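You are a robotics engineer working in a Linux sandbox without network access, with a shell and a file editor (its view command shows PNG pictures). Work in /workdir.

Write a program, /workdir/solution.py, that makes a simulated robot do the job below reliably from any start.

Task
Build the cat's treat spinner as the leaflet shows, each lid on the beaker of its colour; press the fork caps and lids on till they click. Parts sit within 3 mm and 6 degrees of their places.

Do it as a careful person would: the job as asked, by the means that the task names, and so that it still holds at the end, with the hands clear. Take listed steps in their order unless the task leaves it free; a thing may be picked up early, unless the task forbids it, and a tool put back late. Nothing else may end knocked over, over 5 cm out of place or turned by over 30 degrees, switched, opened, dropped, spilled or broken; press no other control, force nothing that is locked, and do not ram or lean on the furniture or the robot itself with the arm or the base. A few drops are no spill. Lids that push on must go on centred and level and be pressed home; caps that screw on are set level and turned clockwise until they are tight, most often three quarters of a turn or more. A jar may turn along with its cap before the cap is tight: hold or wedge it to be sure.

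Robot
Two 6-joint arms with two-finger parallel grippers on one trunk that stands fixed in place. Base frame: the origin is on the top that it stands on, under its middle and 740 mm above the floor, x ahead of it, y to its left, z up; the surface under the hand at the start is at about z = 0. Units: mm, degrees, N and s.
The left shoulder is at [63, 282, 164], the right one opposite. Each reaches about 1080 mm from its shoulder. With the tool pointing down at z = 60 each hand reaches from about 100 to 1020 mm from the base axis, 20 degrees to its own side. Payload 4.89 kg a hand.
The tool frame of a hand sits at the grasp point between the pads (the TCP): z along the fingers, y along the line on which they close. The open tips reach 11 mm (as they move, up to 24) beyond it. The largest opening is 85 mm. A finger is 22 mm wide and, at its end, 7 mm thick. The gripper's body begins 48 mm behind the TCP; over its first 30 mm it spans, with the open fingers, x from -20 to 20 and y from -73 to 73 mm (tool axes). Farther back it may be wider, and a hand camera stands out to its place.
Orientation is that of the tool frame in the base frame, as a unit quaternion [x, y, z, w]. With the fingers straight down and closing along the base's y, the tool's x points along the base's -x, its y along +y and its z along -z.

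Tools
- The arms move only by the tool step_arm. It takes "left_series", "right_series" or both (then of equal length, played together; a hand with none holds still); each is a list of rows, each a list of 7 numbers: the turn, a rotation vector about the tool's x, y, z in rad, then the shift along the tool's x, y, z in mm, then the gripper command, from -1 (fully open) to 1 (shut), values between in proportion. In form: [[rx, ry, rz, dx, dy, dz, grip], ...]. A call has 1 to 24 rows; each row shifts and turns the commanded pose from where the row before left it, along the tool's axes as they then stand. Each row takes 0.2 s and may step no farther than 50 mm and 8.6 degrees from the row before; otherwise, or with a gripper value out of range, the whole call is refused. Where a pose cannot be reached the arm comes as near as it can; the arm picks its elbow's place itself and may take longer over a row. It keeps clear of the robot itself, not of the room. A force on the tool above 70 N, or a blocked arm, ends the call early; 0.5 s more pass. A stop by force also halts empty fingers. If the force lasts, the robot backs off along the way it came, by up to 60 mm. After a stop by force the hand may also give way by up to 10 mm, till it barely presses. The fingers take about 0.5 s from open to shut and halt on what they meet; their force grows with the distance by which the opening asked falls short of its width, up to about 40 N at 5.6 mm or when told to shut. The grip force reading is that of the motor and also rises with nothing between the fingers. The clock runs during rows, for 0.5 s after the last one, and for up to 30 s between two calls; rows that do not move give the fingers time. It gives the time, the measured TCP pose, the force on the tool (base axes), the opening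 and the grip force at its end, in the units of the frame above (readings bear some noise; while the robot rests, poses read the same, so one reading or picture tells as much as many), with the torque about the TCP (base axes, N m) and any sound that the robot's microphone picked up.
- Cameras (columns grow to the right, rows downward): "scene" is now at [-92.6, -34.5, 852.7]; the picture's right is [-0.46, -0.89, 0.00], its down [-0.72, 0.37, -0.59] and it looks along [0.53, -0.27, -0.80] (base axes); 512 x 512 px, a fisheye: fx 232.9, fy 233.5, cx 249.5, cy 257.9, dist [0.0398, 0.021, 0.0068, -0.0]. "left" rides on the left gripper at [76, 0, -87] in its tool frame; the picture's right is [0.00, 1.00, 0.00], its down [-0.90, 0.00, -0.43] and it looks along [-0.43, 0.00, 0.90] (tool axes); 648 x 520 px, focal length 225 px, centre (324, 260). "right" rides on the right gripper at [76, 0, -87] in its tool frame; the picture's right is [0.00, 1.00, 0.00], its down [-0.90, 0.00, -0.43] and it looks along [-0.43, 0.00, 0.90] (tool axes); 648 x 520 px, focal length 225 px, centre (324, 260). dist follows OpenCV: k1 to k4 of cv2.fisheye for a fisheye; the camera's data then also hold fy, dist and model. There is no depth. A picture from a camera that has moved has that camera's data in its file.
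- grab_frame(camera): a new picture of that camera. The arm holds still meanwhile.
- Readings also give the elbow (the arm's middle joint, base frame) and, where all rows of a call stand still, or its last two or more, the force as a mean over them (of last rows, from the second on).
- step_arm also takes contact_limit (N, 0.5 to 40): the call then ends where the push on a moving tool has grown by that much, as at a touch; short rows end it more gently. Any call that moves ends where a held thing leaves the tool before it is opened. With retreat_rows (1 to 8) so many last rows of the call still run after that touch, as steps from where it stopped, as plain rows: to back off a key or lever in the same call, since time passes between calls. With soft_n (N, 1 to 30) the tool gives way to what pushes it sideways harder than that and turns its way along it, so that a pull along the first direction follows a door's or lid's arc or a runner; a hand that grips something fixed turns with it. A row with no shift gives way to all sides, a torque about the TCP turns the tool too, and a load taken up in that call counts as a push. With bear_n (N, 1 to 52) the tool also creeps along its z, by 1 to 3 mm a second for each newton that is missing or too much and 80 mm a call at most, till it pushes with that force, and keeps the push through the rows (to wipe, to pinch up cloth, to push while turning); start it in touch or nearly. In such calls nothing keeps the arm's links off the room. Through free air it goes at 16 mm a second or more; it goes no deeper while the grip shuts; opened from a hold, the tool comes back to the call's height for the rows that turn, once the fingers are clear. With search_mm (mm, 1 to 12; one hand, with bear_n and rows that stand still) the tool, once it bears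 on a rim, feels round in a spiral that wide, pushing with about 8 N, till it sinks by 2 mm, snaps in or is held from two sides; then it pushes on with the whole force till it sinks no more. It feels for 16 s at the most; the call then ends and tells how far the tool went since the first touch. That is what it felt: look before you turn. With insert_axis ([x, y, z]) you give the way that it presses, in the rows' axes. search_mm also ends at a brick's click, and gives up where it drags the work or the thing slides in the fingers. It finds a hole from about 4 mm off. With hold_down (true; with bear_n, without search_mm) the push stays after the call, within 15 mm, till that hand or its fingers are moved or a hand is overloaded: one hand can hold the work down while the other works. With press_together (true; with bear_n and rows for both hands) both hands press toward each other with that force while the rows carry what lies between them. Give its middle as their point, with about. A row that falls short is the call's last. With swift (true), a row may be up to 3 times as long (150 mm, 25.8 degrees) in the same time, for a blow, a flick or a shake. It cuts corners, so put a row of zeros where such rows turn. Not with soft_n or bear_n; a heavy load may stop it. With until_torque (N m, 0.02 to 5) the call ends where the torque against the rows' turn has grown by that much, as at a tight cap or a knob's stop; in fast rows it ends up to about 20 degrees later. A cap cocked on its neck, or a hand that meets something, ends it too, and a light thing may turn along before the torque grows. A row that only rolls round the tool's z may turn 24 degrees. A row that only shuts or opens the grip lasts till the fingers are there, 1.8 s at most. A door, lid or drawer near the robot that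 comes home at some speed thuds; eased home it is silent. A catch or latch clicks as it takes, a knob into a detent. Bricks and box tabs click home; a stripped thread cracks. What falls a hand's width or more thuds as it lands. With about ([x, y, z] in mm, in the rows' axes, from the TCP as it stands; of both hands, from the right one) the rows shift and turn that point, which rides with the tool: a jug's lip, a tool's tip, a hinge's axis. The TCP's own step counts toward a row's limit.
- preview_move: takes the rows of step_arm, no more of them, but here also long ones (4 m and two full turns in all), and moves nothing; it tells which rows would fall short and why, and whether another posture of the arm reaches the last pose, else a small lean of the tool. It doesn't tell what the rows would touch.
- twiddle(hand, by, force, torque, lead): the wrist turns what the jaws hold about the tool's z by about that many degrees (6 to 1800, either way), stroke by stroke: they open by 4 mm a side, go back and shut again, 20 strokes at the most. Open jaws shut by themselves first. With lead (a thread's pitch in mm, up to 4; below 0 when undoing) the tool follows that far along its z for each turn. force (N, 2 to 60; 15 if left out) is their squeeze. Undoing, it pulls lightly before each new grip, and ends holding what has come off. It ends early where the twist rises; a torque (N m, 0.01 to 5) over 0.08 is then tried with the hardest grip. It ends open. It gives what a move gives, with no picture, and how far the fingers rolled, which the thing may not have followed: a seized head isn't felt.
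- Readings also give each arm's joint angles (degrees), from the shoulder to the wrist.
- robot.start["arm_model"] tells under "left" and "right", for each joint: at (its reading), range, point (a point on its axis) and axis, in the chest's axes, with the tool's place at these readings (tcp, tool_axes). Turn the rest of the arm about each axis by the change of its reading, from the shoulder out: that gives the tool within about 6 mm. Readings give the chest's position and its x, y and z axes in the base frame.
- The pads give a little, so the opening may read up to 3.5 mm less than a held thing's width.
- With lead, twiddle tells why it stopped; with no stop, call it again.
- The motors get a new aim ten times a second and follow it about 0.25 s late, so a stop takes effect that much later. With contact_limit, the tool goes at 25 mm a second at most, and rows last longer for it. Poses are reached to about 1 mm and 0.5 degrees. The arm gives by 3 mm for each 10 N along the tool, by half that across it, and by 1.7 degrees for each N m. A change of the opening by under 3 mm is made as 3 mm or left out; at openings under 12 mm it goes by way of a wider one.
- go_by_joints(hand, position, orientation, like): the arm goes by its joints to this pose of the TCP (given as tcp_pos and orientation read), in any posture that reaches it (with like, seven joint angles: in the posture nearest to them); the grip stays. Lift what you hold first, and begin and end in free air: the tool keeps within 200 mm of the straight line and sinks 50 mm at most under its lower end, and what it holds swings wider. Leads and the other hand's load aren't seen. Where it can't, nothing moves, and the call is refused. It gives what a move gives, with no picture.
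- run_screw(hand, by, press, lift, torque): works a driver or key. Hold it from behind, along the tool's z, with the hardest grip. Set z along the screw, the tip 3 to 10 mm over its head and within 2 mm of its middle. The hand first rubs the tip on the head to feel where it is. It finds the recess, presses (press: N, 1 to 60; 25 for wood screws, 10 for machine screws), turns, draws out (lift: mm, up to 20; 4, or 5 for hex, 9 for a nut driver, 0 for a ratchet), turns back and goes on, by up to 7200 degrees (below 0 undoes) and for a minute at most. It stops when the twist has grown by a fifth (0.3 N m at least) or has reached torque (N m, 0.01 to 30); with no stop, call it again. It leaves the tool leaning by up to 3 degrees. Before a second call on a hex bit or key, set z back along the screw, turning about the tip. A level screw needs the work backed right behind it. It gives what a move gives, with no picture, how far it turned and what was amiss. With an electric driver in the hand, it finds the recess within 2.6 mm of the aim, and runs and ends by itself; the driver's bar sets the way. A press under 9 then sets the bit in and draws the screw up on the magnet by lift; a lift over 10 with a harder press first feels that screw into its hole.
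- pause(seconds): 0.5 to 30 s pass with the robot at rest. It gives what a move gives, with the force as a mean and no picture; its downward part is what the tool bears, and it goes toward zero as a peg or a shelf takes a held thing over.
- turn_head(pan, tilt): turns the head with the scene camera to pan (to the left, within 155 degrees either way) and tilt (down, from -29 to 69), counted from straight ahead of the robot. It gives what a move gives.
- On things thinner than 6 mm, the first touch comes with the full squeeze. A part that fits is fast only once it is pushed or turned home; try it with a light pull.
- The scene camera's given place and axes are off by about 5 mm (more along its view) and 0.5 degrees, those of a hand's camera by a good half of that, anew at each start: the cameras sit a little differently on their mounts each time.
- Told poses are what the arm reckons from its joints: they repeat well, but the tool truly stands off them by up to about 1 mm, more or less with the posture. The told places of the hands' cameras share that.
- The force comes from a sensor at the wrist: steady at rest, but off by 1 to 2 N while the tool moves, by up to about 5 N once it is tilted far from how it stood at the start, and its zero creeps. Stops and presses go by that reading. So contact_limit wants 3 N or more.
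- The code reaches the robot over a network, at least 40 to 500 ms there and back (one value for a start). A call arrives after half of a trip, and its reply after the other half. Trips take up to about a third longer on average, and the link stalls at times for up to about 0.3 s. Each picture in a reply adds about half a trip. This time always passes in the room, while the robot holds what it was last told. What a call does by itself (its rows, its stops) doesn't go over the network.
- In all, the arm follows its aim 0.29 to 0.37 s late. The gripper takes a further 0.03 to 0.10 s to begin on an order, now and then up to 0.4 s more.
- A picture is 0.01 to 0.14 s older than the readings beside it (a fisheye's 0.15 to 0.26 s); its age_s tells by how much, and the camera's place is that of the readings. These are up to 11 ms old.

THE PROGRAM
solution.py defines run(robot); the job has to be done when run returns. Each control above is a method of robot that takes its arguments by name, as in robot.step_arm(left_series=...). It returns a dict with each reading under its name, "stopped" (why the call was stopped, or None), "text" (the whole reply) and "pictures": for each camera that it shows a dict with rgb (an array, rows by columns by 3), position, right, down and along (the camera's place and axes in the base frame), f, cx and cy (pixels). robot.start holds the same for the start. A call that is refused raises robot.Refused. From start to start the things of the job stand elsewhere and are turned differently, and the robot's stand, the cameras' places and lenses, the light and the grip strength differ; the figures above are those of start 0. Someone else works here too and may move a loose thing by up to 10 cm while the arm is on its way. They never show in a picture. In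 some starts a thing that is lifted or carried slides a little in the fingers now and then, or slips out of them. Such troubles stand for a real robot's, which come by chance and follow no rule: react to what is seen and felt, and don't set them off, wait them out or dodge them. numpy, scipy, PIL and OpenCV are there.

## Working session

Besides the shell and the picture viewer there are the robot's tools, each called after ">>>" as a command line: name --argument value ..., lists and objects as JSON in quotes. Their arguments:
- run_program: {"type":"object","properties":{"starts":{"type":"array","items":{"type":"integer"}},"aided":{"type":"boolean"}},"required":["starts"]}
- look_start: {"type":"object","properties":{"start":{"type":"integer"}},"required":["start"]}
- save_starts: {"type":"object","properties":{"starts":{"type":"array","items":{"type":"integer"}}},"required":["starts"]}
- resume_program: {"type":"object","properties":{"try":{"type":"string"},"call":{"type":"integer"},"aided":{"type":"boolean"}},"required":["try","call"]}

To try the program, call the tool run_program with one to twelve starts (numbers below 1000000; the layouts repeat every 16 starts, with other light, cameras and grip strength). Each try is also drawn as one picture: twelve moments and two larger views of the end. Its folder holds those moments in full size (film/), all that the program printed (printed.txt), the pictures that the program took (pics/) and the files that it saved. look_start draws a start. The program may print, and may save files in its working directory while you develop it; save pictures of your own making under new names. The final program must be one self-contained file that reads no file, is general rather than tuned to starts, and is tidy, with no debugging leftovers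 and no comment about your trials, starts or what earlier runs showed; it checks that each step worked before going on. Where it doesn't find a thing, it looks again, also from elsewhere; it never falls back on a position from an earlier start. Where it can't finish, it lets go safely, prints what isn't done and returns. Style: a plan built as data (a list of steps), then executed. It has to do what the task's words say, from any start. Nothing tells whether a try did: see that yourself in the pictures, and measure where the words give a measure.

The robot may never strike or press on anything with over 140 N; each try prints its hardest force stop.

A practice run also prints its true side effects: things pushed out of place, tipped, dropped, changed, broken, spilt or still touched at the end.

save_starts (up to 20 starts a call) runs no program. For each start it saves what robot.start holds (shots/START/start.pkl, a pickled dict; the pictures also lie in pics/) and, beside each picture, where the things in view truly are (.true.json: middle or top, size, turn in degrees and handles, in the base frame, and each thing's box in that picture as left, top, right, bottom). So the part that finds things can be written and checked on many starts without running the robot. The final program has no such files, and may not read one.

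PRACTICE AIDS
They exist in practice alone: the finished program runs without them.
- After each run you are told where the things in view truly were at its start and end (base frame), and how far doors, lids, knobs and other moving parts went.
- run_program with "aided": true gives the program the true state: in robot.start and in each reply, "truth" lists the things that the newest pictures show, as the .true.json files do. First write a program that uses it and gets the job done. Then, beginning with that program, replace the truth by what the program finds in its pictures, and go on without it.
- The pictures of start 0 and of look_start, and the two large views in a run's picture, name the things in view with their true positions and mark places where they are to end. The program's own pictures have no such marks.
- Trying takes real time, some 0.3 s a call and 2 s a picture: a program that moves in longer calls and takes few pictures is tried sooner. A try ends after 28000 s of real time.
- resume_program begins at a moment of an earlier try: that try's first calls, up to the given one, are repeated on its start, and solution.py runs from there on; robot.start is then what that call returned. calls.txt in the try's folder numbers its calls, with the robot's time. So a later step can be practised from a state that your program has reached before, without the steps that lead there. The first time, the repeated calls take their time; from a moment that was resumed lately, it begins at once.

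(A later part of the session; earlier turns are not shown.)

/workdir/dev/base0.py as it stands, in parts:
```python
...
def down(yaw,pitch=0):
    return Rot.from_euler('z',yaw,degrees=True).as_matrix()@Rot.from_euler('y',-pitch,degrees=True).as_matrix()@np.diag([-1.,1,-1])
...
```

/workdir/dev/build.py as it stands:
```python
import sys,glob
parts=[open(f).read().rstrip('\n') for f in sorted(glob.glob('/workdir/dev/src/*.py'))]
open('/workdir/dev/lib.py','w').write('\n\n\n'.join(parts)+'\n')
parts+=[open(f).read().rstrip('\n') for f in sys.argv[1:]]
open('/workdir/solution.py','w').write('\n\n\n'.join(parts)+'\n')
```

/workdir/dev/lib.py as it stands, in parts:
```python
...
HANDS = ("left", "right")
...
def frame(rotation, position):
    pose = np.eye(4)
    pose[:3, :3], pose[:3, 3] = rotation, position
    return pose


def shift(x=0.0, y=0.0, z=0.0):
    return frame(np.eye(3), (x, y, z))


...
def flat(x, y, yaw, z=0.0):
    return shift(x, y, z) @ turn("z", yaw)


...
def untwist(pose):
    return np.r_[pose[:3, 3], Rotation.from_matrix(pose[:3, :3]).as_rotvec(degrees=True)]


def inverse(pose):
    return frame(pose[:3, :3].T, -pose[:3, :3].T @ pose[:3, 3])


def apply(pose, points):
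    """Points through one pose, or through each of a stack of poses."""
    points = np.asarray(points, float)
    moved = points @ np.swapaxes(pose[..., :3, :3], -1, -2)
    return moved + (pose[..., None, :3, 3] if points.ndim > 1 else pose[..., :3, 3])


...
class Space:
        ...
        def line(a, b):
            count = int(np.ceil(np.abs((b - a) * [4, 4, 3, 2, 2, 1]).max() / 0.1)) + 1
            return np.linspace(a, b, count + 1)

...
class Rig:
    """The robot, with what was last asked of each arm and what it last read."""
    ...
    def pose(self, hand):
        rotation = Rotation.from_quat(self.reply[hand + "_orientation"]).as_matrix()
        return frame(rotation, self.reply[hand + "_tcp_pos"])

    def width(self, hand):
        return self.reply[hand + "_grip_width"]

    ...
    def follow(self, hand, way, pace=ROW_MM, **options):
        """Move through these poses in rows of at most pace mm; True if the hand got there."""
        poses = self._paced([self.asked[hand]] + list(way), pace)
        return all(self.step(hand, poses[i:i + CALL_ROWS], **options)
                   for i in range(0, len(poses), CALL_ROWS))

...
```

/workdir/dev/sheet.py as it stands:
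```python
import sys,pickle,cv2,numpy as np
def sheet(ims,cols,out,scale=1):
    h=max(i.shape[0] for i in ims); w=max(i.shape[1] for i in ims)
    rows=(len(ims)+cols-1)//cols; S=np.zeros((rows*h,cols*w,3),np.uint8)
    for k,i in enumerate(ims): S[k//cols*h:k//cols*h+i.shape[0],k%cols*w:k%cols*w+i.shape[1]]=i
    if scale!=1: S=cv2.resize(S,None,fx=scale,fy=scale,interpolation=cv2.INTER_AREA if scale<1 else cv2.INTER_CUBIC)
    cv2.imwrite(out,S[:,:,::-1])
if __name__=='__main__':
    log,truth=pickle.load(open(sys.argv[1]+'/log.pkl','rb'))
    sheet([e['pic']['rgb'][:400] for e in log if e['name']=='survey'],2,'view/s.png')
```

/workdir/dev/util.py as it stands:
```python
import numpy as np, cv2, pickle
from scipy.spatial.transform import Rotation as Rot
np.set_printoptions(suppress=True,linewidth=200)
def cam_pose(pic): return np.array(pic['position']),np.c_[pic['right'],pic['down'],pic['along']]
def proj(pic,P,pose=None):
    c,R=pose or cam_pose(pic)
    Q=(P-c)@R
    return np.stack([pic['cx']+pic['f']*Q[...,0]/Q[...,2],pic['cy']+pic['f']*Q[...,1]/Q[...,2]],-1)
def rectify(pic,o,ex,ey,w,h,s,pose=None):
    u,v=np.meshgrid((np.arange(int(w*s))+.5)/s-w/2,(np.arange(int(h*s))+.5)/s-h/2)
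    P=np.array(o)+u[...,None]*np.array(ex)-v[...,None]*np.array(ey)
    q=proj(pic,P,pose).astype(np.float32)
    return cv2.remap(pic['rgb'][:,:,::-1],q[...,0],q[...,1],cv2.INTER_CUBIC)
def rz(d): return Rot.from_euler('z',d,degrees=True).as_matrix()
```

View /workdir/view/s.png

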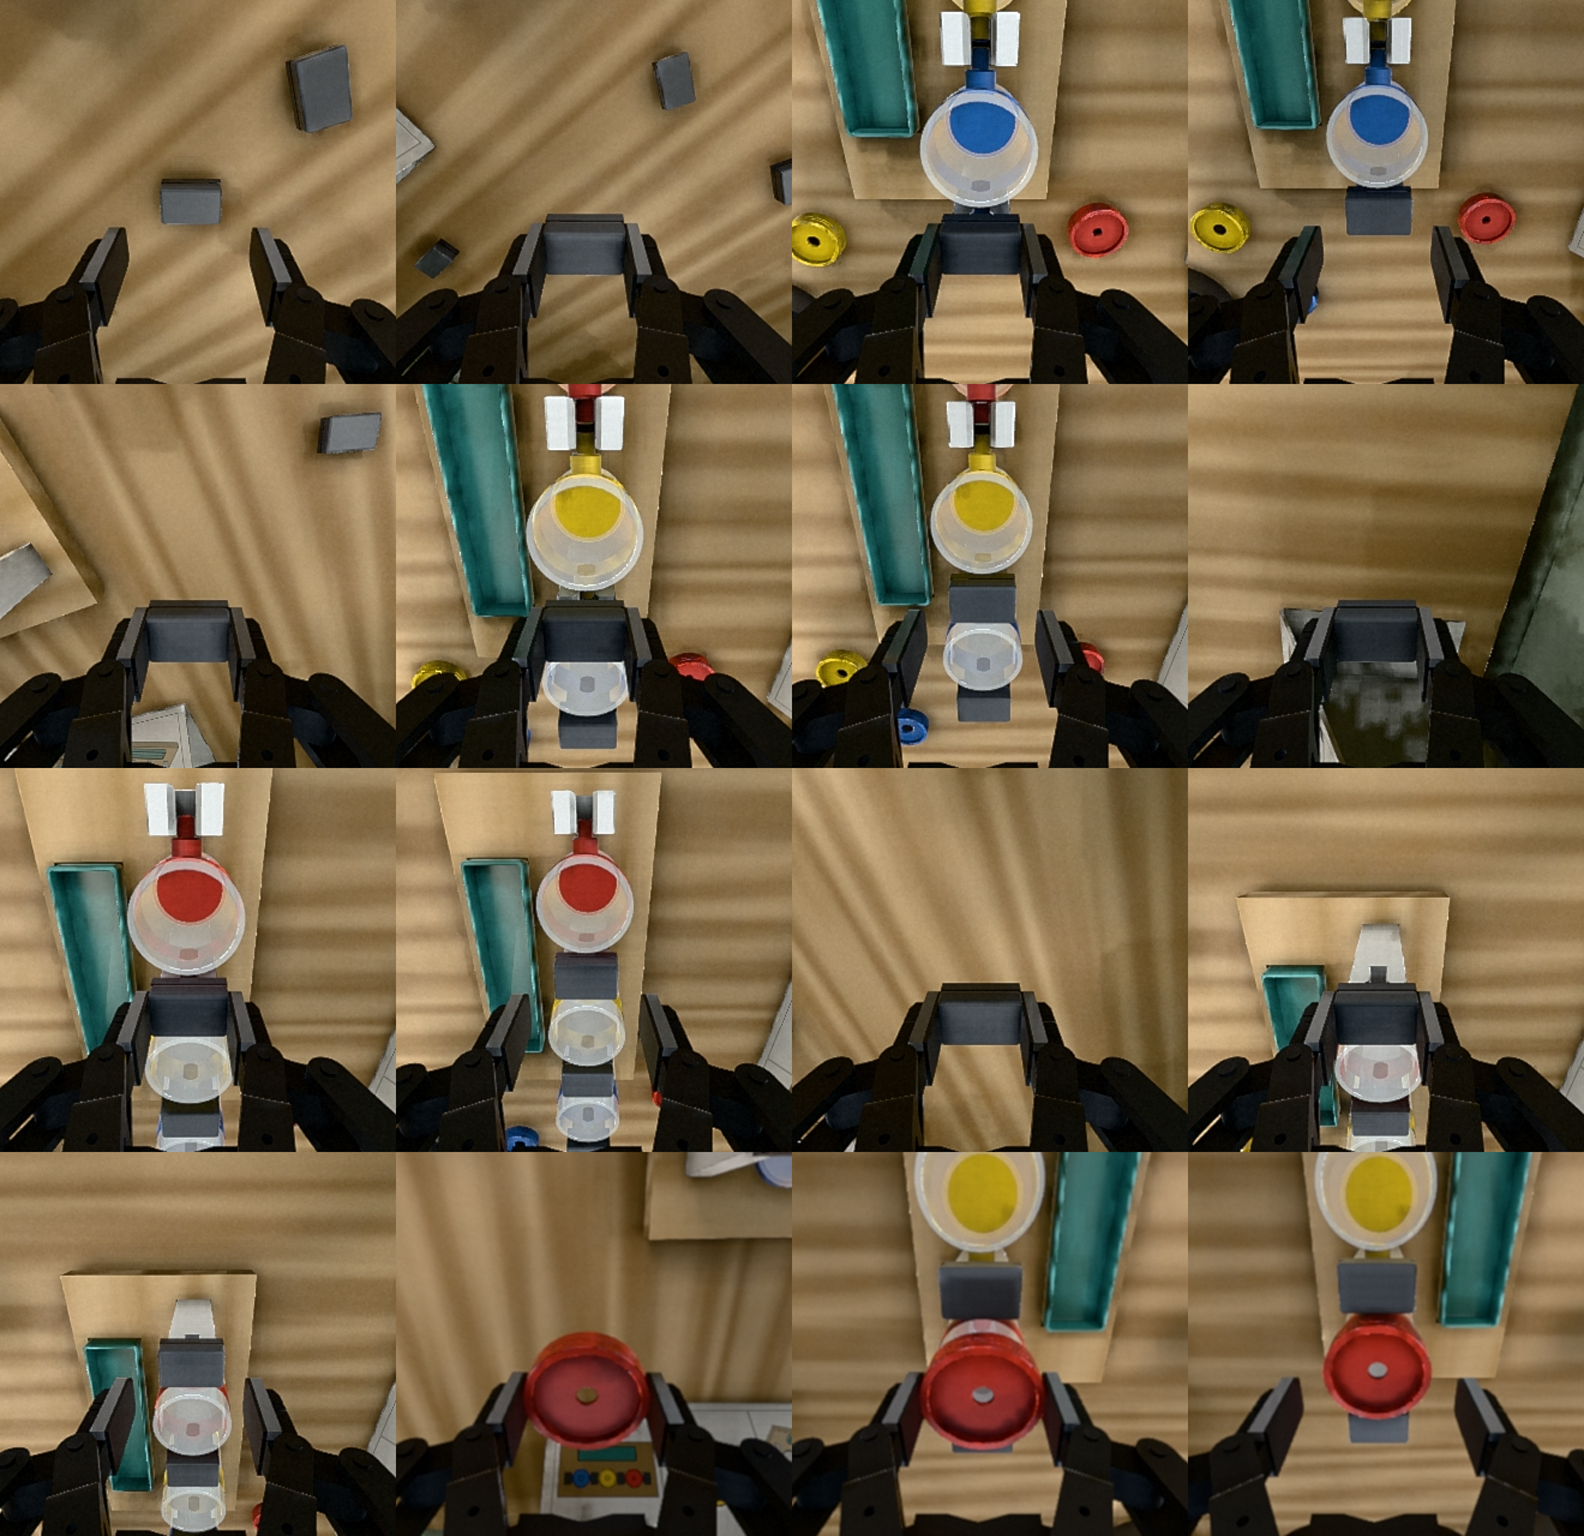

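```bash
cd /workdir && python3 - <<'E'
import re
T=open('runs/012_start0/texts.txt').read().split('--- ')[1:]
for t in T:
    head=t.split('\n')[0]
    if 'step_arm' not in head: continue
    h='left' if 'left_series' in head else 'right'
    g=lambda k: re.search(h+'_'+k+r': (.*)',t).group(1)
    if 'contact' in head or 'bear' in head or 'heard' in t: print(head[:75].ljust(75),g('tcp_pos'),g('force'),g('grip_width'),re.findall('heard.*',t))
print([t for t in T if 'heard' in t][0])
E
```

```text
9 step_arm {'right_series': 1, 'contact_limit': 10}                         [440.0, -420.4, 81.1] [-0.1, -0.3, -0.5] 72.4 []
20 step_arm {'right_series': 8, 'contact_limit': 6}                         [321.4, -65.4, 132.1] [-0.3, -0.7, 0.6] 50.0 []
34 step_arm {'left_series': 2, 'contact_limit': 10}                         [448.0, 203.0, 26.9] [0.1, 0.0, -1.1] 58.8 []
45 step_arm {'left_series': 7, 'contact_limit': 6}                          [323.8, -194.5, 144.5] [0.3, 0.4, 1.5] 36.8 []
46 step_arm {'left_series': 6, 'bear_n': 8}                                 [324.1, -195.0, 144.3] [-0.6, 1.0, 6.8] 36.8 []
47 step_arm {'left_series': 6, 'bear_n': 15}                                [324.5, -195.8, 143.9] [-1.1, 1.6, 14.6] 36.8 []
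48 step_arm {'left_series': 6, 'bear_n': 25}                                [324.2, -195.2, 143.2] [-1.2, 3.3, 23.5] 36.8 ['heard: snap']
49 step_arm {'left_series': 6, 'bear_n': 40}                                [324.8, -195.7, 142.6] [-3.1, 4.2, 39.6] 36.8 []
64 step_arm {'left_series': 2, 'contact_limit': 10}                         [354.4, 194.4, 24.8] [0.2, 0.4, 0.4] 58.8 []
75 step_arm {'left_series': 7, 'contact_limit': 6}                          [321.8, -109.0, 142.2] [-0.1, 0.7, 1.2] 36.8 []
76 step_arm {'left_series': 6, 'bear_n': 8}                                 [322.0, -109.3, 142.0] [-0.4, 0.9, 7.3] 36.8 []
77 step_arm {'left_series': 6, 'bear_n': 15}                                [322.7, -109.1, 141.7] [-0.8, 0.6, 13.8] 36.8 []
78 step_arm {'left_series': 6, 'bear_n': 25}                                [322.6, -109.8, 140.3] [-1.1, 2.6, 25.1] 36.8 ['heard: snap']
79 step_arm {'left_series': 6, 'bear_n': 40}                                [322.6, -110.6, 140.0] [-2.4, 2.5, 38.2] 36.8 []
94 step_arm {'left_series': 2, 'contact_limit': 10}                         [644.5, 190.6, 24.8] [-0.1, 1.0, 0.2] 58.8 []
105 step_arm {'left_series': 7, 'contact_limit': 6}                         [320.7, -22.8, 148.2] [-0.6, 0.2, 1.9] 36.8 []
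106 step_arm {'left_series': 6, 'bear_n': 8}                                [320.6, -22.8, 148.0] [-0.7, 0.6, 7.8] 36.8 []
107 step_arm {'left_series': 6, 'bear_n': 15}                               [320.8, -22.9, 147.8] [-1.4, 0.1, 15.1] 36.8 []
108 step_arm {'left_series': 6, 'bear_n': 25}                               [320.7, -22.9, 147.1] [-2.0, 1.5, 24.7] 36.8 ['heard: snap']
109 step_arm {'left_series': 6, 'bear_n': 40}                               [321.2, -23.9, 146.5] [-3.1, 1.9, 38.9] 36.8 []
124 step_arm {'left_series': 2, 'contact_limit': 10}                        [312.6, 334.2, 24.9] [0.2, 0.5, 0.3] 59.2 []
133 step_arm {'left_series': 6, 'contact_limit': 6}                         [317.7, 63.3, 142.3] [0.6, 0.8, 1.1] 36.8 []
134 step_arm {'left_series': 6, 'bear_n': 8}                                [318.1, 63.8, 142.2] [-0.6, 0.8, 7.2] 36.8 []
135 step_arm {'left_series': 6, 'bear_n': 15}                               [318.2, 63.3, 142.0] [-0.5, 1.1, 14.7] 36.8 []
136 step_arm {'left_series': 6, 'bear_n': 25}                               [318.7, 62.2, 141.9] [-1.2, 1.5, 24.4] 36.8 []
137 step_arm {'left_series': 6, 'bear_n': 40}                               [318.9, 62.5, 140.5] [-3.7, 1.5, 40.3] 36.8 ['heard: snap']
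151 step_arm {'right_series': 1, 'contact_limit': 10}                       [439.7, -269.0, 23.5] [-0.2, 0.3, -0.6] 79.2 []
161 step_arm {'right_series': 5, 'contact_limit': 6}                        [318.5, 20.6, 146.5] [-0.4, -0.3, -1.3] 56.8 ['heard: snap']
162 step_arm {'right_series': 6, 'bear_n': 8}                               [319.2, 21.2, 146.0] [-1.5, -1.1, 8.8] 56.8 []
163 step_arm {'right_series': 6, 'bear_n': 15}                              [319.3, 20.9, 145.9] [-1.5, -0.5, 13.6] 56.8 []
164 step_arm {'right_series': 6, 'bear_n': 25}                              [319.5, 21.8, 145.3] [-1.7, -1.7, 23.4] 56.8 []
165 step_arm {'right_series': 6, 'bear_n': 40}                              [320.1, 22.0, 129.9] [-1.7, -0.7, 27.8] 55.6 []
48 step_arm {'left_series': 6, 'bear_n': 25}
time: 388.3
left_tcp_pos: [324.2, -195.2, 143.2]
left_orientation: [0.698, 0.716, 0.0, 0.001]
left_force: [-1.2, 3.3, 23.5]
left_mean force: [-1.5, 3.24, 22.72]
left_torque: [0.2, 0.08, 0.02]
left_grip_width: 36.8
left_grasp_force: 40.0
left_joint angles: [55.2, 27.5, 0.0, 85.9, 113.5, 90.1, -33.4]
left_elbow: [166.0, 255.1, 541.0]
right_tcp_pos: [420.1, -338.7, 400.6]
right_orientation: [-0.001, 1.0, -0.002, 0.0]
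right_force: [0.2, 0.0, -1.0]
right_mean force: [0.06, 0.08, -1.04]
right_torque: [-0.01, 0.03, 0.0]
right_grip_width: 85.2
right_grasp_force: 0.1
right_joint angles: [-8.4, -19.2, 0.0, 97.9, 78.6, 90.2, -8.6]
right_elbow: [-77.1, -393.0, 565.0]
left joints allow a turn about the tool's z of: [140.0, -200.0]
chest position: [-0.0, 0.0, 163.8]
chest axes: [[1.0, 0.0, 0.0003], [0.0, 1.0, -0.0002], [-0.0003, 0.0002, 1.0]]
head pan, tilt: [-27.1, 53.5]
heard: snap
```

```bash
cd /workdir
cat > dev/x_m3.py <<'E'
def run(robot):
    rig=Rig(robot); h='right'; rig.opening[h]=0; T=rig.pose(h)
    def tr():
        r=robot.grab_frame(camera=h); print([(t['centre'],t['yaw'],t['tilt']) for t in r['truth'] if t['name']=='yellow beaker'])
    tr()
    rig.follow(h,[shift(z=15)@T],pace=10); print(rig.reply['stopped'],rig.width(h),rig.pose(h)[:3,3]); tr()
    rig.follow(h,[shift(z=125)@T]); print(rig.reply['stopped'],rig.width(h),rig.pose(h)[:3,3],[l for l in rig.reply['text'].split('\n') if 'heard' in l], list(rig.reply)); tr()
    robot.pause(seconds=1); tr()
E
python3 dev/build.py dev/x_m3.py
```

```text
(no output)
```

>>> resume_program --try "011_start0" --call 167 --aided true

```text
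start 0: the program ran to its end; ended at 255 s after 7 calls; force stops 0; side effects: none; picture: runs/013_start0/film.png
truly, at the start (base frame, mm): spinner base middle [291.0, -66.0, 14.0], turned -89.0 degrees; treat trough middle [119.0, 198.0, 11.0], turned -25.0 degrees; upright middle [418.0, 67.0, 57.0], turned 41.0 degrees; upright middle [138.0, 38.0, 57.0], turned 168.0 degrees; upright middle [288.0, 281.0, 57.0], turned -159.0 degrees; upright middle [412.0, 353.0, 57.0], turned -90.0 degrees; red beaker middle [479.0, -146.0, 40.0], turned -104.0 degrees; yellow beaker middle [410.0, -460.0, 40.0], turned -51.0 degrees; blue beaker middle [345.0, -327.0, 40.0], turned -115.0 degrees; fork cap middle [448.0, 203.0, 9.0], turned -128.0 degrees; fork cap middle [354.0, 194.0, 9.0], turned 160.0 degrees; fork cap middle [645.0, 190.0, 9.0], turned -85.0 degrees; fork cap middle [313.0, 334.0, 9.0], turned 164.0 degrees; red lid middle [440.0, -269.0, 8.0], turned 72.0 degrees; leaflet middle [644.0, -100.0, 133.0], turned -90.0 degrees
truly, at the end (base frame, mm): spinner base middle [291.0, -66.0, 14.0], turned -89.0 degrees; treat trough middle [244.0, -68.0, 31.0], turned -89.0 degrees; upright middle [324.0, -195.0, 66.0], turned -88.0 degrees; upright middle [322.0, -108.0, 66.0], turned 91.0 degrees; upright middle [320.0, -23.0, 66.0], turned 91.0 degrees; upright middle [318.0, 63.0, 66.0], turned 92.0 degrees; red beaker middle [319.0, 21.0, 91.0], turned -88.0 degrees; yellow beaker middle [451.0, -423.0, 40.0], turned -54.0 degrees; blue beaker middle [345.0, -327.0, 40.0], turned -115.0 degrees; fork cap middle [448.0, 203.0, 9.0], turned -128.0 degrees; fork cap middle [354.0, 194.0, 9.0], turned 160.0 degrees; fork cap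 middle [645.0, 190.0, 9.0], turned -85.0 degrees; fork cap middle [313.0, 334.0, 9.0], turned 164.0 degrees; red lid middle [440.0, -269.0, 8.0], turned 72.0 degrees; blue lid middle [219.0, -389.0, 8.0], turned -44.0 degrees; leaflet middle [644.0, -100.0, 133.0], turned -90.0 degrees
[([410.0, -460.0, 40.0], -51.0, 0)]
None 50.0 [ 409.4 -459.8   94.7]
[([410.0, -460.0, 55.0], -51.0, 0)]
stopped in row 3 (right hand): the held thing left the tool; the commanded pose is now the measured one 0.0 [ 409.9 -460.   205.5] ['heard: thud'] ['stopped', 'text', 'time', 'left_tcp_pos', 'left_orientation', 'left_force', 'left_torque', 'left_grip_width', 'left_grasp_force', 'left_joint angles', 'left_elbow', 'right_tcp_pos', 'right_orientation', 'right_force', 'right_torque', 'right_grip_width', 'right_grasp_force', 'right_joint angles', 'right_elbow', "right joints allow a turn about the tool's z of", 'chest position', 'chest axes', 'head pan, tilt', 'heard', 'stopped in row 3 (right hand)', 'truth', 'pictures']
[([449.0, -419.0, 43.0], -54.0, 5)]
[([451.0, -423.0, 40.0], -54.0, 0)]
```

```bash
cd /workdir
python3 - <<'E'
import pickle,cv2,numpy as np,sys
sys.path.insert(0,'dev')
from sheet import sheet
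ims=[]
for s in (1,2,3,4,5,6,7,8,9,13,15):
    log,truth=pickle.load(open(f'runs/009_start{s}/log.pkl','rb'))
    S=[e for e in log if e['name']=='survey']
    ims+=[S[0]['pic']['rgb'][:380],S[-2]['pic']['rgb'][:380]]
sheet(ims,4,'view/s.png',0.64)
E
```

```text
(no output)
```

View /workdir/view/s.png

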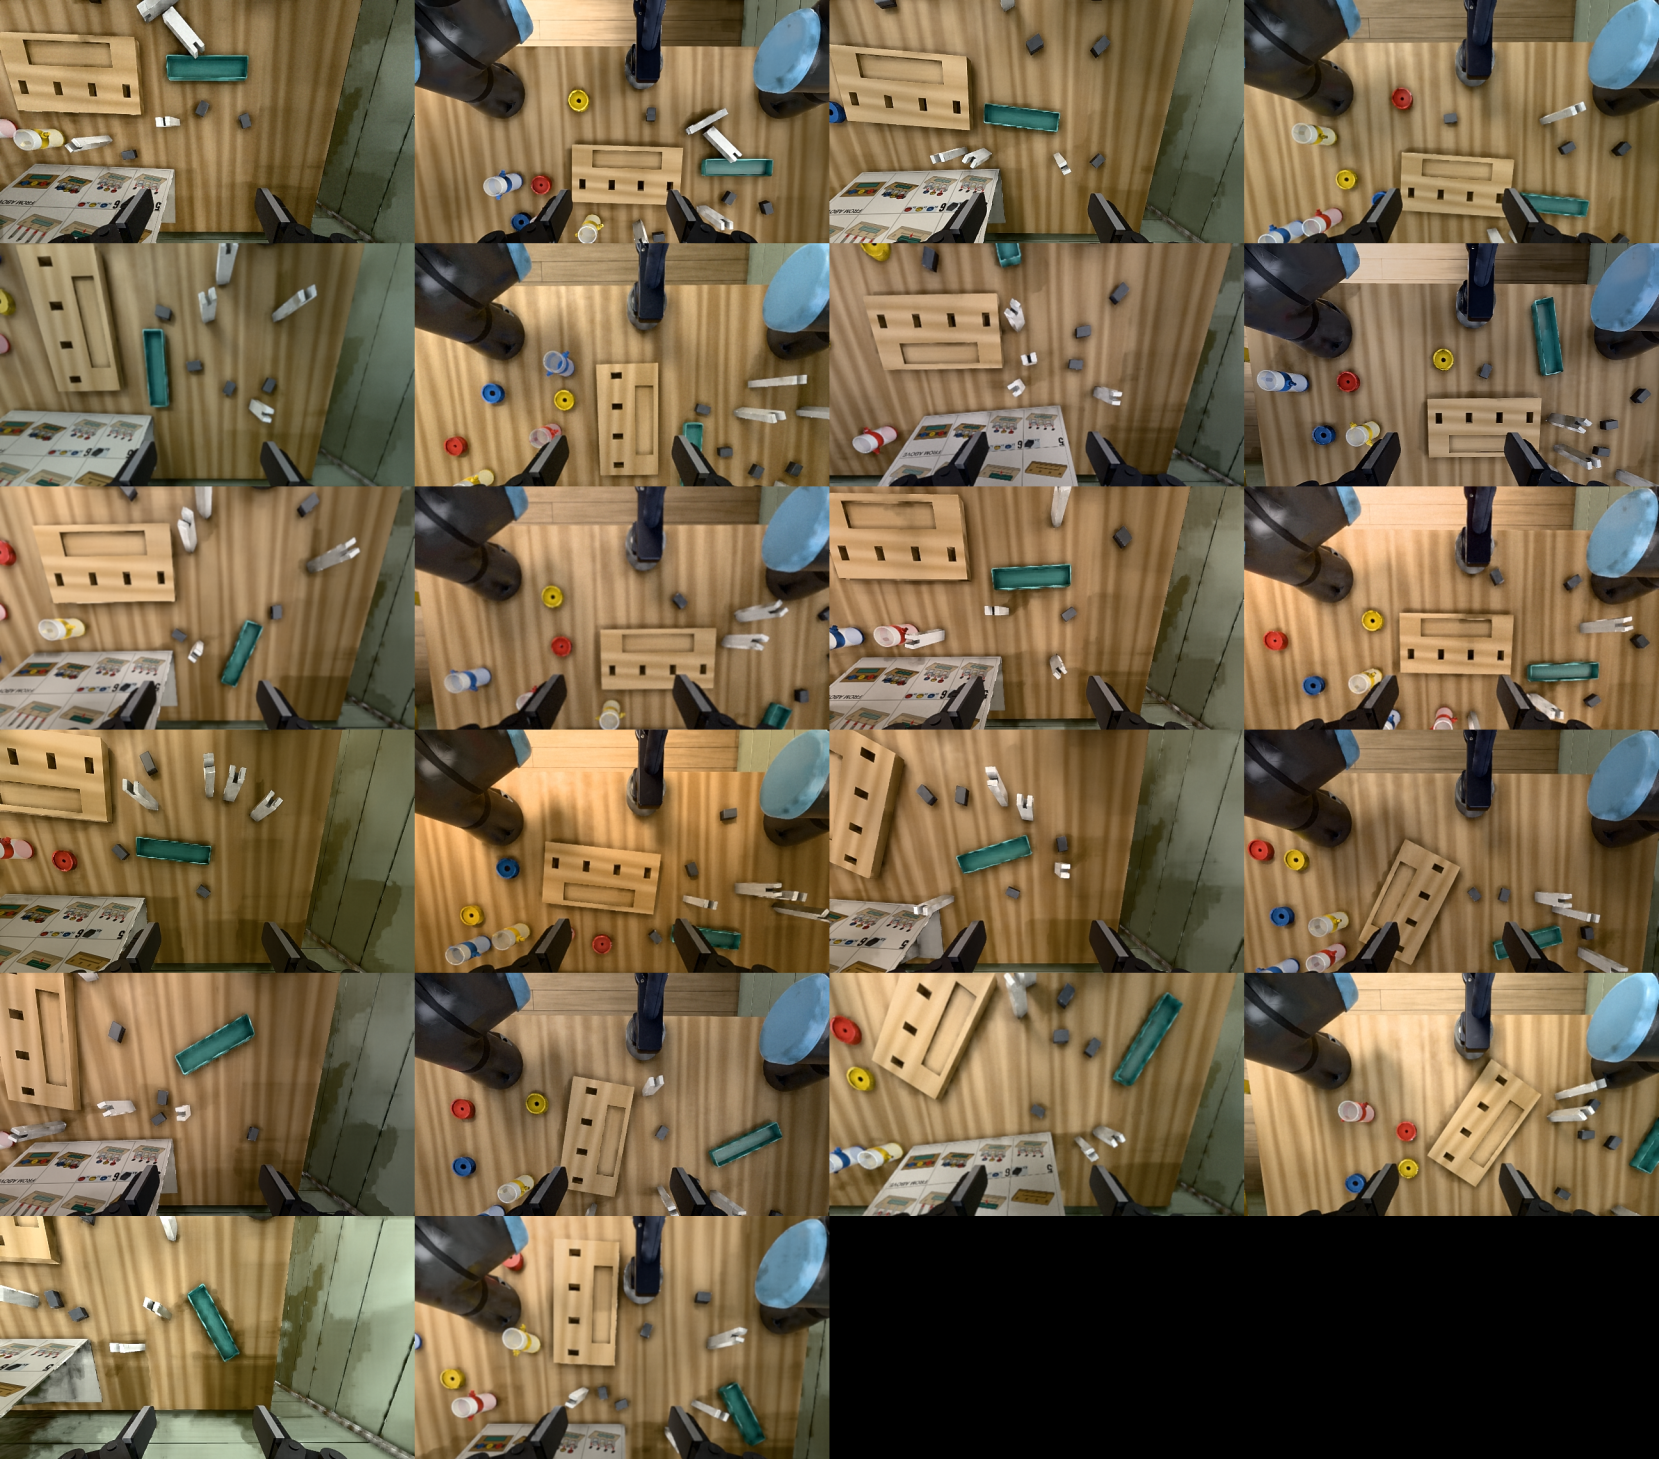

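```bash
cd /workdir && cat > dev/colstat.py <<'E'
import pickle,cv2,numpy as np,sys
sys.path.insert(0,'dev')
from util import *
from lib import *
rng=np.random.default_rng(0)
def feats(rgb):
    L=np.log(cv2.GaussianBlur(rgb.astype(np.float32),(0,0),0.7)+8)
    F=np.dstack([L[...,0]-L[...,1],L[...,2]-L[...,1],L.mean(2)])
    S=F[:290:3,::3].reshape(-1,3)
    w=S[(S[:,0]>.08)&(S[:,0]<.55)&(S[:,1]<-.1)&(S[:,1]>-1.1)&(S[:,2]>3.7)]
    m=np.median(w,0)
    return F-m,m
if __name__=='__main__':
    D={}; W=[]
    for s in (0,1,2,3,4,5,6,7,8,9,13,15):
        log,truth=pickle.load(open(f'runs/009_start{s}/log.pkl','rb'))
        for e in log:
            if e['cam']=='scene': continue
            F,m=feats(e['pic']['rgb']); W.append([s,e['cam']=='left',*m])
            def add(k,P):
                u=proj(e['pic'],P)+[-.5,-.5]; ok=(u[:,0]>2)&(u[:,0]<645)&(u[:,1]>2)&(u[:,1]<285)
                u=np.round(u[ok]).astype(int); D.setdefault(k,[]).append(F[u[:,1],u[:,0]])
            for t in truth:
                n=t['name']; T=flat(*t['centre'][:2],t['yaw']); U=rng.uniform(-1,1,(12,3))
                if t['tilt']>3: continue
                if 'cap' in n: add('cap',apply(T,U*[6,11,3]+[0,0,11]))
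                if 'upright' in n: add('upright',apply(T,U*[3,8,40]+[0,0,50]))
                if 'trough' in n: add('teal',apply(T,U*[90,18,5]+[0,0,12]))
                if 'lid' in n: a=U[:,0]*np.pi; add(n.split()[0],apply(T,np.c_[18*np.cos(a),18*np.sin(a),10+0*a]))
                if 'beaker' in n: add('b'+n.split()[0],apply(T,U*[14,14,35]+[0,0,40]))
                if 'base' in n: add('wood',apply(T,rng.uniform(-1,1,(30,3))*[200,130,0]+[0,0,27]))
    W=np.array(W); print(W[:,2:].mean(0),W[:,2:].min(0),W[:,2:].max(0))
    for s in (0,4,7): print(W[W[:,0]==s][:,2:].round(2).T)
    col=dict(wood=(150,110,60),cap=(0,0,0),upright=(160,160,160),teal=(0,170,150),red=(255,0,0),yellow=(220,200,0),blue=(0,0,255),bred=(255,150,150),byellow=(200,255,100),bblue=(140,170,255))
    im=np.full((800,1600,3),255,np.uint8)
    for k in ('bred','byellow','bblue','wood','upright','cap','teal','red','yellow','blue'):
        X=np.vstack(D[k])
        for a,b,l in X:
            cv2.circle(im,(int(450+a*230),int(330-b*230)),1,col[k],-1); cv2.circle(im,(int(1250+l*230),int(330-b*230)),1,col[k],-1)
        print(k,len(X),np.percentile(X,[5,50,95],axis=0).T.round(2).tolist())
    for v in np.arange(-1.5,1.6,.5):
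        cv2.line(im,(0,int(330-v*230)),(1600,int(330-v*230)),(200,200,200)); 
        for x0 in (450,1250): cv2.line(im,(int(x0+v*230),0),(int(x0+v*230),800),(200,200,200))
    cv2.imwrite('view/s.png',im[:,:,::-1])
E
python3 dev/colstat.py
```

```text
[ 0.19787945 -0.35387372  4.83847864] [ 0.1156354  -0.64692855  4.49126768] [ 0.30279207 -0.22111607  5.22082901]
[[ 0.17  0.16  0.16  0.18  0.18  0.17  0.17  0.17  0.19  0.18  0.18  0.19  0.19  0.19  0.19  0.18]
 [-0.36 -0.32 -0.32 -0.36 -0.34 -0.32 -0.34 -0.33 -0.33 -0.31 -0.32 -0.36 -0.35 -0.34 -0.35 -0.32]
 [ 4.81  4.94  4.95  4.86  4.85  4.92  4.83  4.87  4.75  4.83  4.8   4.63  4.7   4.7   4.68  4.83]]
[[ 0.2   0.19  0.18  0.19  0.19  0.19  0.19  0.2   0.17  0.16  0.16  0.17  0.17  0.17  0.17  0.17]
 [-0.29 -0.26 -0.25 -0.27 -0.26 -0.26 -0.25 -0.27 -0.25 -0.22 -0.23 -0.25 -0.25 -0.26 -0.24 -0.25]
 [ 4.77  4.92  4.84  4.9   4.88  4.86  4.95  4.88  4.64  4.84  4.75  4.68  4.78  4.64  4.68  4.74]]
[[ 0.22  0.21  0.21  0.23  0.23  0.21  0.22  0.21  0.3   0.28  0.29  0.3   0.3   0.28  0.3   0.28]
 [-0.57 -0.42 -0.44 -0.54 -0.49 -0.44 -0.47 -0.44 -0.59 -0.5  -0.52 -0.65 -0.59 -0.49 -0.59 -0.49]
 [ 4.53  4.92  4.94  4.59  4.81  4.81  4.81  4.93  4.66  4.98  4.84  4.49  4.6   4.77  4.73  4.81]]
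bred 971 [[-0.19, -0.01, 1.01], [-0.33, 0.31, 0.38], [-0.89, 0.19, 0.52]]
byellow 986 [[-0.19, -0.13, 0.0], [-1.5, 0.11, 0.31], [-0.42, 0.3, 0.54]]
bblue 604 [[-1.08, -0.25, -0.18], [0.32, 0.46, 0.9], [-0.75, 0.22, 0.55]]
wood 4646 [[-0.04, 0.0, 0.08], [-0.27, -0.0, 0.09], [-0.65, 0.07, 0.36]]
upright 4099 [[-0.19, -0.16, -0.11], [0.18, 0.29, 0.38], [-0.26, 0.27, 0.56]]
cap 4650 [[-0.25, -0.22, -0.14], [0.28, 0.38, 0.44], [-0.93, -0.31, 0.01]]
teal 1015 [[-1.28, -0.79, -0.44], [0.25, 0.31, 0.38], [-0.91, -0.29, 0.08]]
red 1171 [[0.26, 0.95, 1.24], [-0.24, 0.04, 0.26], [-1.01, -0.6, 0.03]]
yellow 1334 [[-0.04, -0.01, 0.01], [-2.06, -1.51, -0.73], [-0.73, -0.31, 0.15]]
blue 956 [[-1.48, -1.01, -0.51], [0.7, 0.85, 1.01], [-0.95, -0.49, 0.06]]
```

View /workdir/view/s.png

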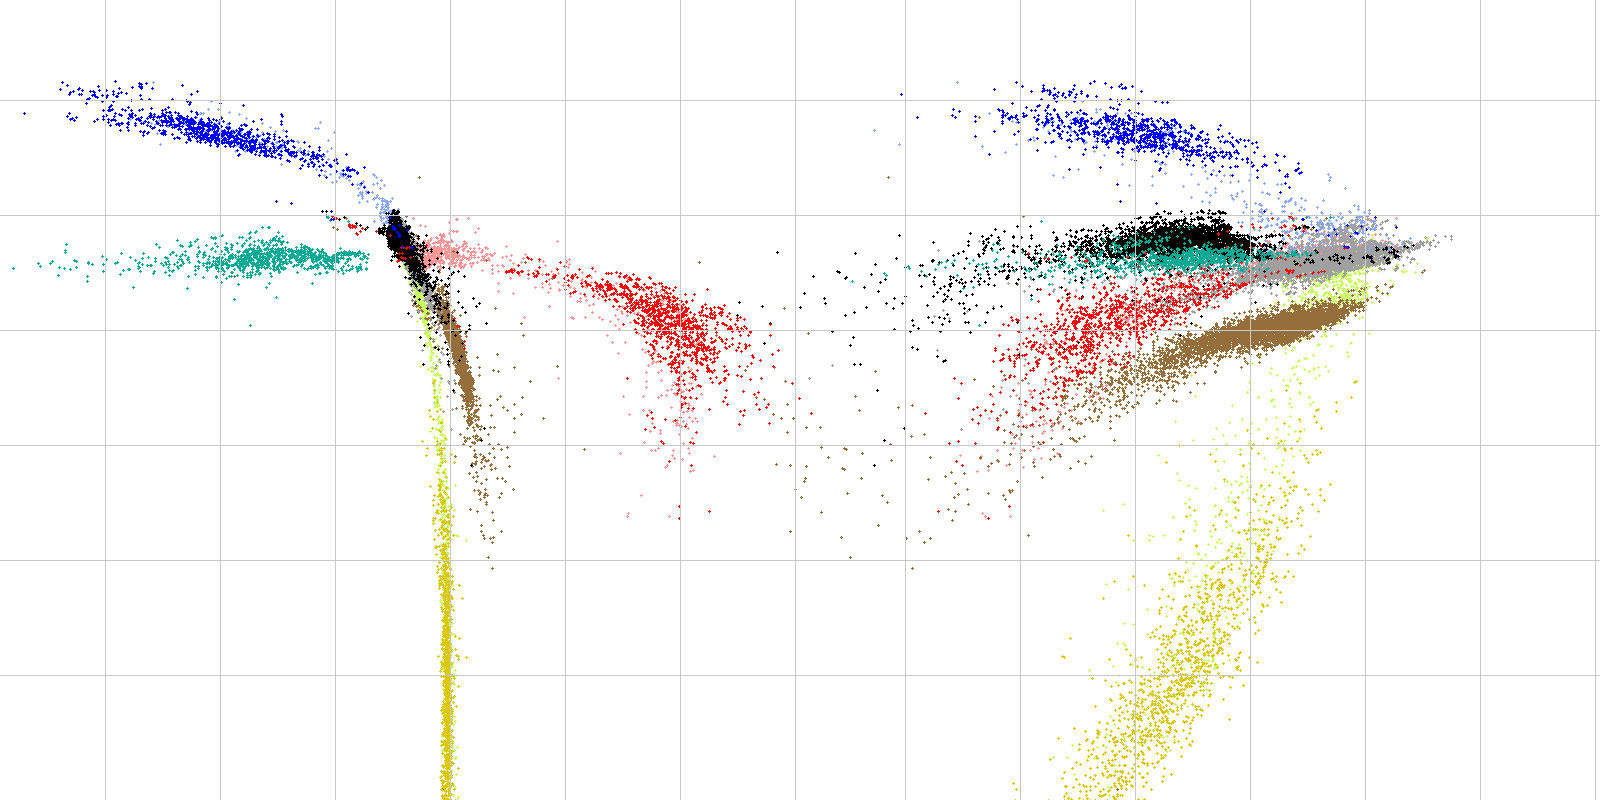

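```bash
cd /workdir && python3 - <<'E'
import pickle,numpy as np,sys
sys.path.insert(0,'dev')
from lib import *
np.set_printoptions(suppress=True,precision=2)
for s in (0,1,2,3,4,5,6,7):
    log,truth=pickle.load(open(f'runs/009_start{s}/log.pkl','rb'))
    for h in HANDS:
        E=[e for e in log if e['cam']==h]; p=E[0]['pic']
        M=np.array([untwist(inverse(e['poses'][h])@frame(np.c_[e['pic']['right'],e['pic']['down'],e['pic']['along']],e['pic']['position'])) for e in E])
        print(s,h,p['f'],p['cx'],p['cy'],p['rgb'].shape,M.mean(0),M.std(0))
print(p['right'],p['position'])
E
```

```text
0 left 225.4 324.0 260.0 (520, 648, 3) [ 75.94   0.16 -86.38 -19.99 -20.02  88.35] [0.71 0.33 0.25 0.09 0.1  0.06]
0 right 225.4 324.0 260.0 (520, 648, 3) [ 76.91   0.06 -86.86 -20.05 -19.98  88.35] [0.75 0.5  0.27 0.11 0.08 0.08]
1 left 225.4 324.0 260.0 (520, 648, 3) [ 76.     0.1  -86.17 -20.   -20.08  88.39] [0.56 0.54 0.37 0.13 0.11 0.07]
1 right 225.4 324.0 260.0 (520, 648, 3) [ 75.66   0.39 -84.99 -20.04 -19.94  88.4 ] [0.65 0.7  0.18 0.09 0.15 0.07]
2 left 225.4 324.0 260.0 (520, 648, 3) [ 75.78   0.13 -86.41 -20.   -20.01  88.28] [0.52 0.48 0.31 0.08 0.08 0.06]
2 right 225.4 324.0 260.0 (520, 648, 3) [ 76.81   0.19 -86.88 -20.05 -19.99  88.23] [0.76 0.43 0.2  0.08 0.06 0.07]
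3 left 225.4 324.0 260.0 (520, 648, 3) [ 76.77  -0.09 -86.12 -20.08 -19.98  88.41] [0.7  0.41 0.17 0.11 0.08 0.04]
3 right 225.4 324.0 260.0 (520, 648, 3) [ 75.92  -0.36 -87.18 -20.09 -19.95  88.39] [0.81 0.59 0.36 0.12 0.12 0.06]
4 left 225.4 324.0 260.0 (520, 648, 3) [ 76.01  -0.21 -86.29 -20.01 -20.02  88.46] [0.29 0.37 0.2  0.09 0.11 0.06]
4 right 225.4 324.0 260.0 (520, 648, 3) [ 76.48   0.39 -86.88 -20.02 -19.99  88.47] [0.36 0.5  0.13 0.1  0.07 0.06]
5 left 225.4 324.0 260.0 (520, 648, 3) [ 75.96   0.01 -86.4  -20.   -20.02  88.38] [0.37 0.39 0.22 0.09 0.07 0.04]
5 right 225.4 324.0 260.0 (520, 648, 3) [ 76.77   0.2  -86.69 -20.07 -20.01  88.38] [0.7  0.45 0.29 0.09 0.04 0.06]
6 left 225.4 324.0 260.0 (520, 648, 3) [ 76.55  -0.37 -86.16 -19.96 -20.04  88.42] [0.49 0.4  0.22 0.14 0.1  0.08]
6 right 225.4 324.0 260.0 (520, 648, 3) [ 75.86   0.18 -87.19 -19.99 -20.01  88.38] [0.72 0.61 0.44 0.12 0.12 0.09]
7 left 225.4 324.0 260.0 (520, 648, 3) [ 76.33  -0.29 -86.38 -19.95 -20.04  88.3 ] [0.46 0.36 0.19 0.14 0.1  0.04]
7 right 225.4 324.0 260.0 (520, 648, 3) [ 76.1    0.49 -87.04 -19.96 -20.02  88.29] [0.49 0.64 0.29 0.09 0.15 0.06]
[-0.  1. -0.] [ 420.7 -285.1  429.1]
```

```bash
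cd /workdir && python3 - <<'E'
import pickle,numpy as np,sys,glob
sys.path.insert(0,'dev')
from lib import *
np.set_printoptions(suppress=True,precision=2,linewidth=200)
L=pickle.load(open('runs/011_start0/log.pkl','rb'))+pickle.load(open('runs/012_start0/log.pkl','rb'))
cam=lambda p: frame(np.c_[p['right'],p['down'],p['along']],p['position'])
for h in HANDS:
  for nm in ('at','over','pre','held','after'):
    M=np.array([untwist(inverse(e['poses'][h])@cam(e['pic'])) for e in L if e['cam']==h and e['name'].split()[0]==nm]); print(h,nm,M.mean(0),M.std(0))
for h in HANDS:
  M=[]
  for f in sorted(glob.glob('shots/*/start.pkl')):
    S=pickle.load(open(f,'rb'))
    T=frame(Rotation.from_quat(S[h+'_orientation']).as_matrix(),S[h+'_tcp_pos']); M.append(untwist(inverse(T)@cam(S['pictures'][h])))
  M=np.array(M); print(h,M.mean(0),M.std(0))
print(repr(L[20]['pic']['right'].tolist()))
E
```

```text
left at [ 76.41   0.58 -86.38 -19.98 -19.95  88.36] [0.21 0.14 0.19 0.05 0.04 0.06]
left over [ 76.46   0.73 -86.23 -19.96 -19.99  88.34] [0.19 0.32 0.18 0.15 0.08 0.05]
left pre [ 75.89  -0.   -86.15 -20.03 -19.99  88.37] [0.23 0.37 0.3  0.11 0.11 0.06]
left held [ 75.85   0.2  -86.5  -19.98 -19.99  88.37] [0.34 0.38 0.19 0.05 0.06 0.04]
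left after [ 76.45   0.6  -86.38 -19.99 -19.95  88.36] [0.17 0.2  0.18 0.04 0.06 0.05]
right at [ 76.17   0.81 -87.12 -20.   -19.98  88.31] [0.12 0.23 0.12 0.04 0.03 0.05]
right over [ 76.26   0.64 -86.8  -20.07 -19.98  88.34] [0.08 0.26 0.22 0.06 0.12 0.04]
right pre [ 76.9    0.18 -86.98 -20.02 -20.02  88.37] [0.41 0.77 0.25 0.11 0.09 0.05]
right held [ 76.68   0.36 -87.07 -19.98 -19.98  88.37] [0.38 0.85 0.26 0.14 0.08 0.03]
right after [ 76.11   0.93 -87.05 -19.98 -19.99  88.34] [0.19 0.19 0.19 0.04 0.06 0.05]
left [ 76.21  -0.02 -86.22 -19.98 -20.    88.36] [0.64 0.49 0.2  0.06 0.06 0.06]
right [ 76.48   0.02 -86.92 -19.99 -19.99  88.37] [0.75 0.71 0.32 0.06 0.06 0.06]
[0.9998, 0.0212, 0.0001]
```

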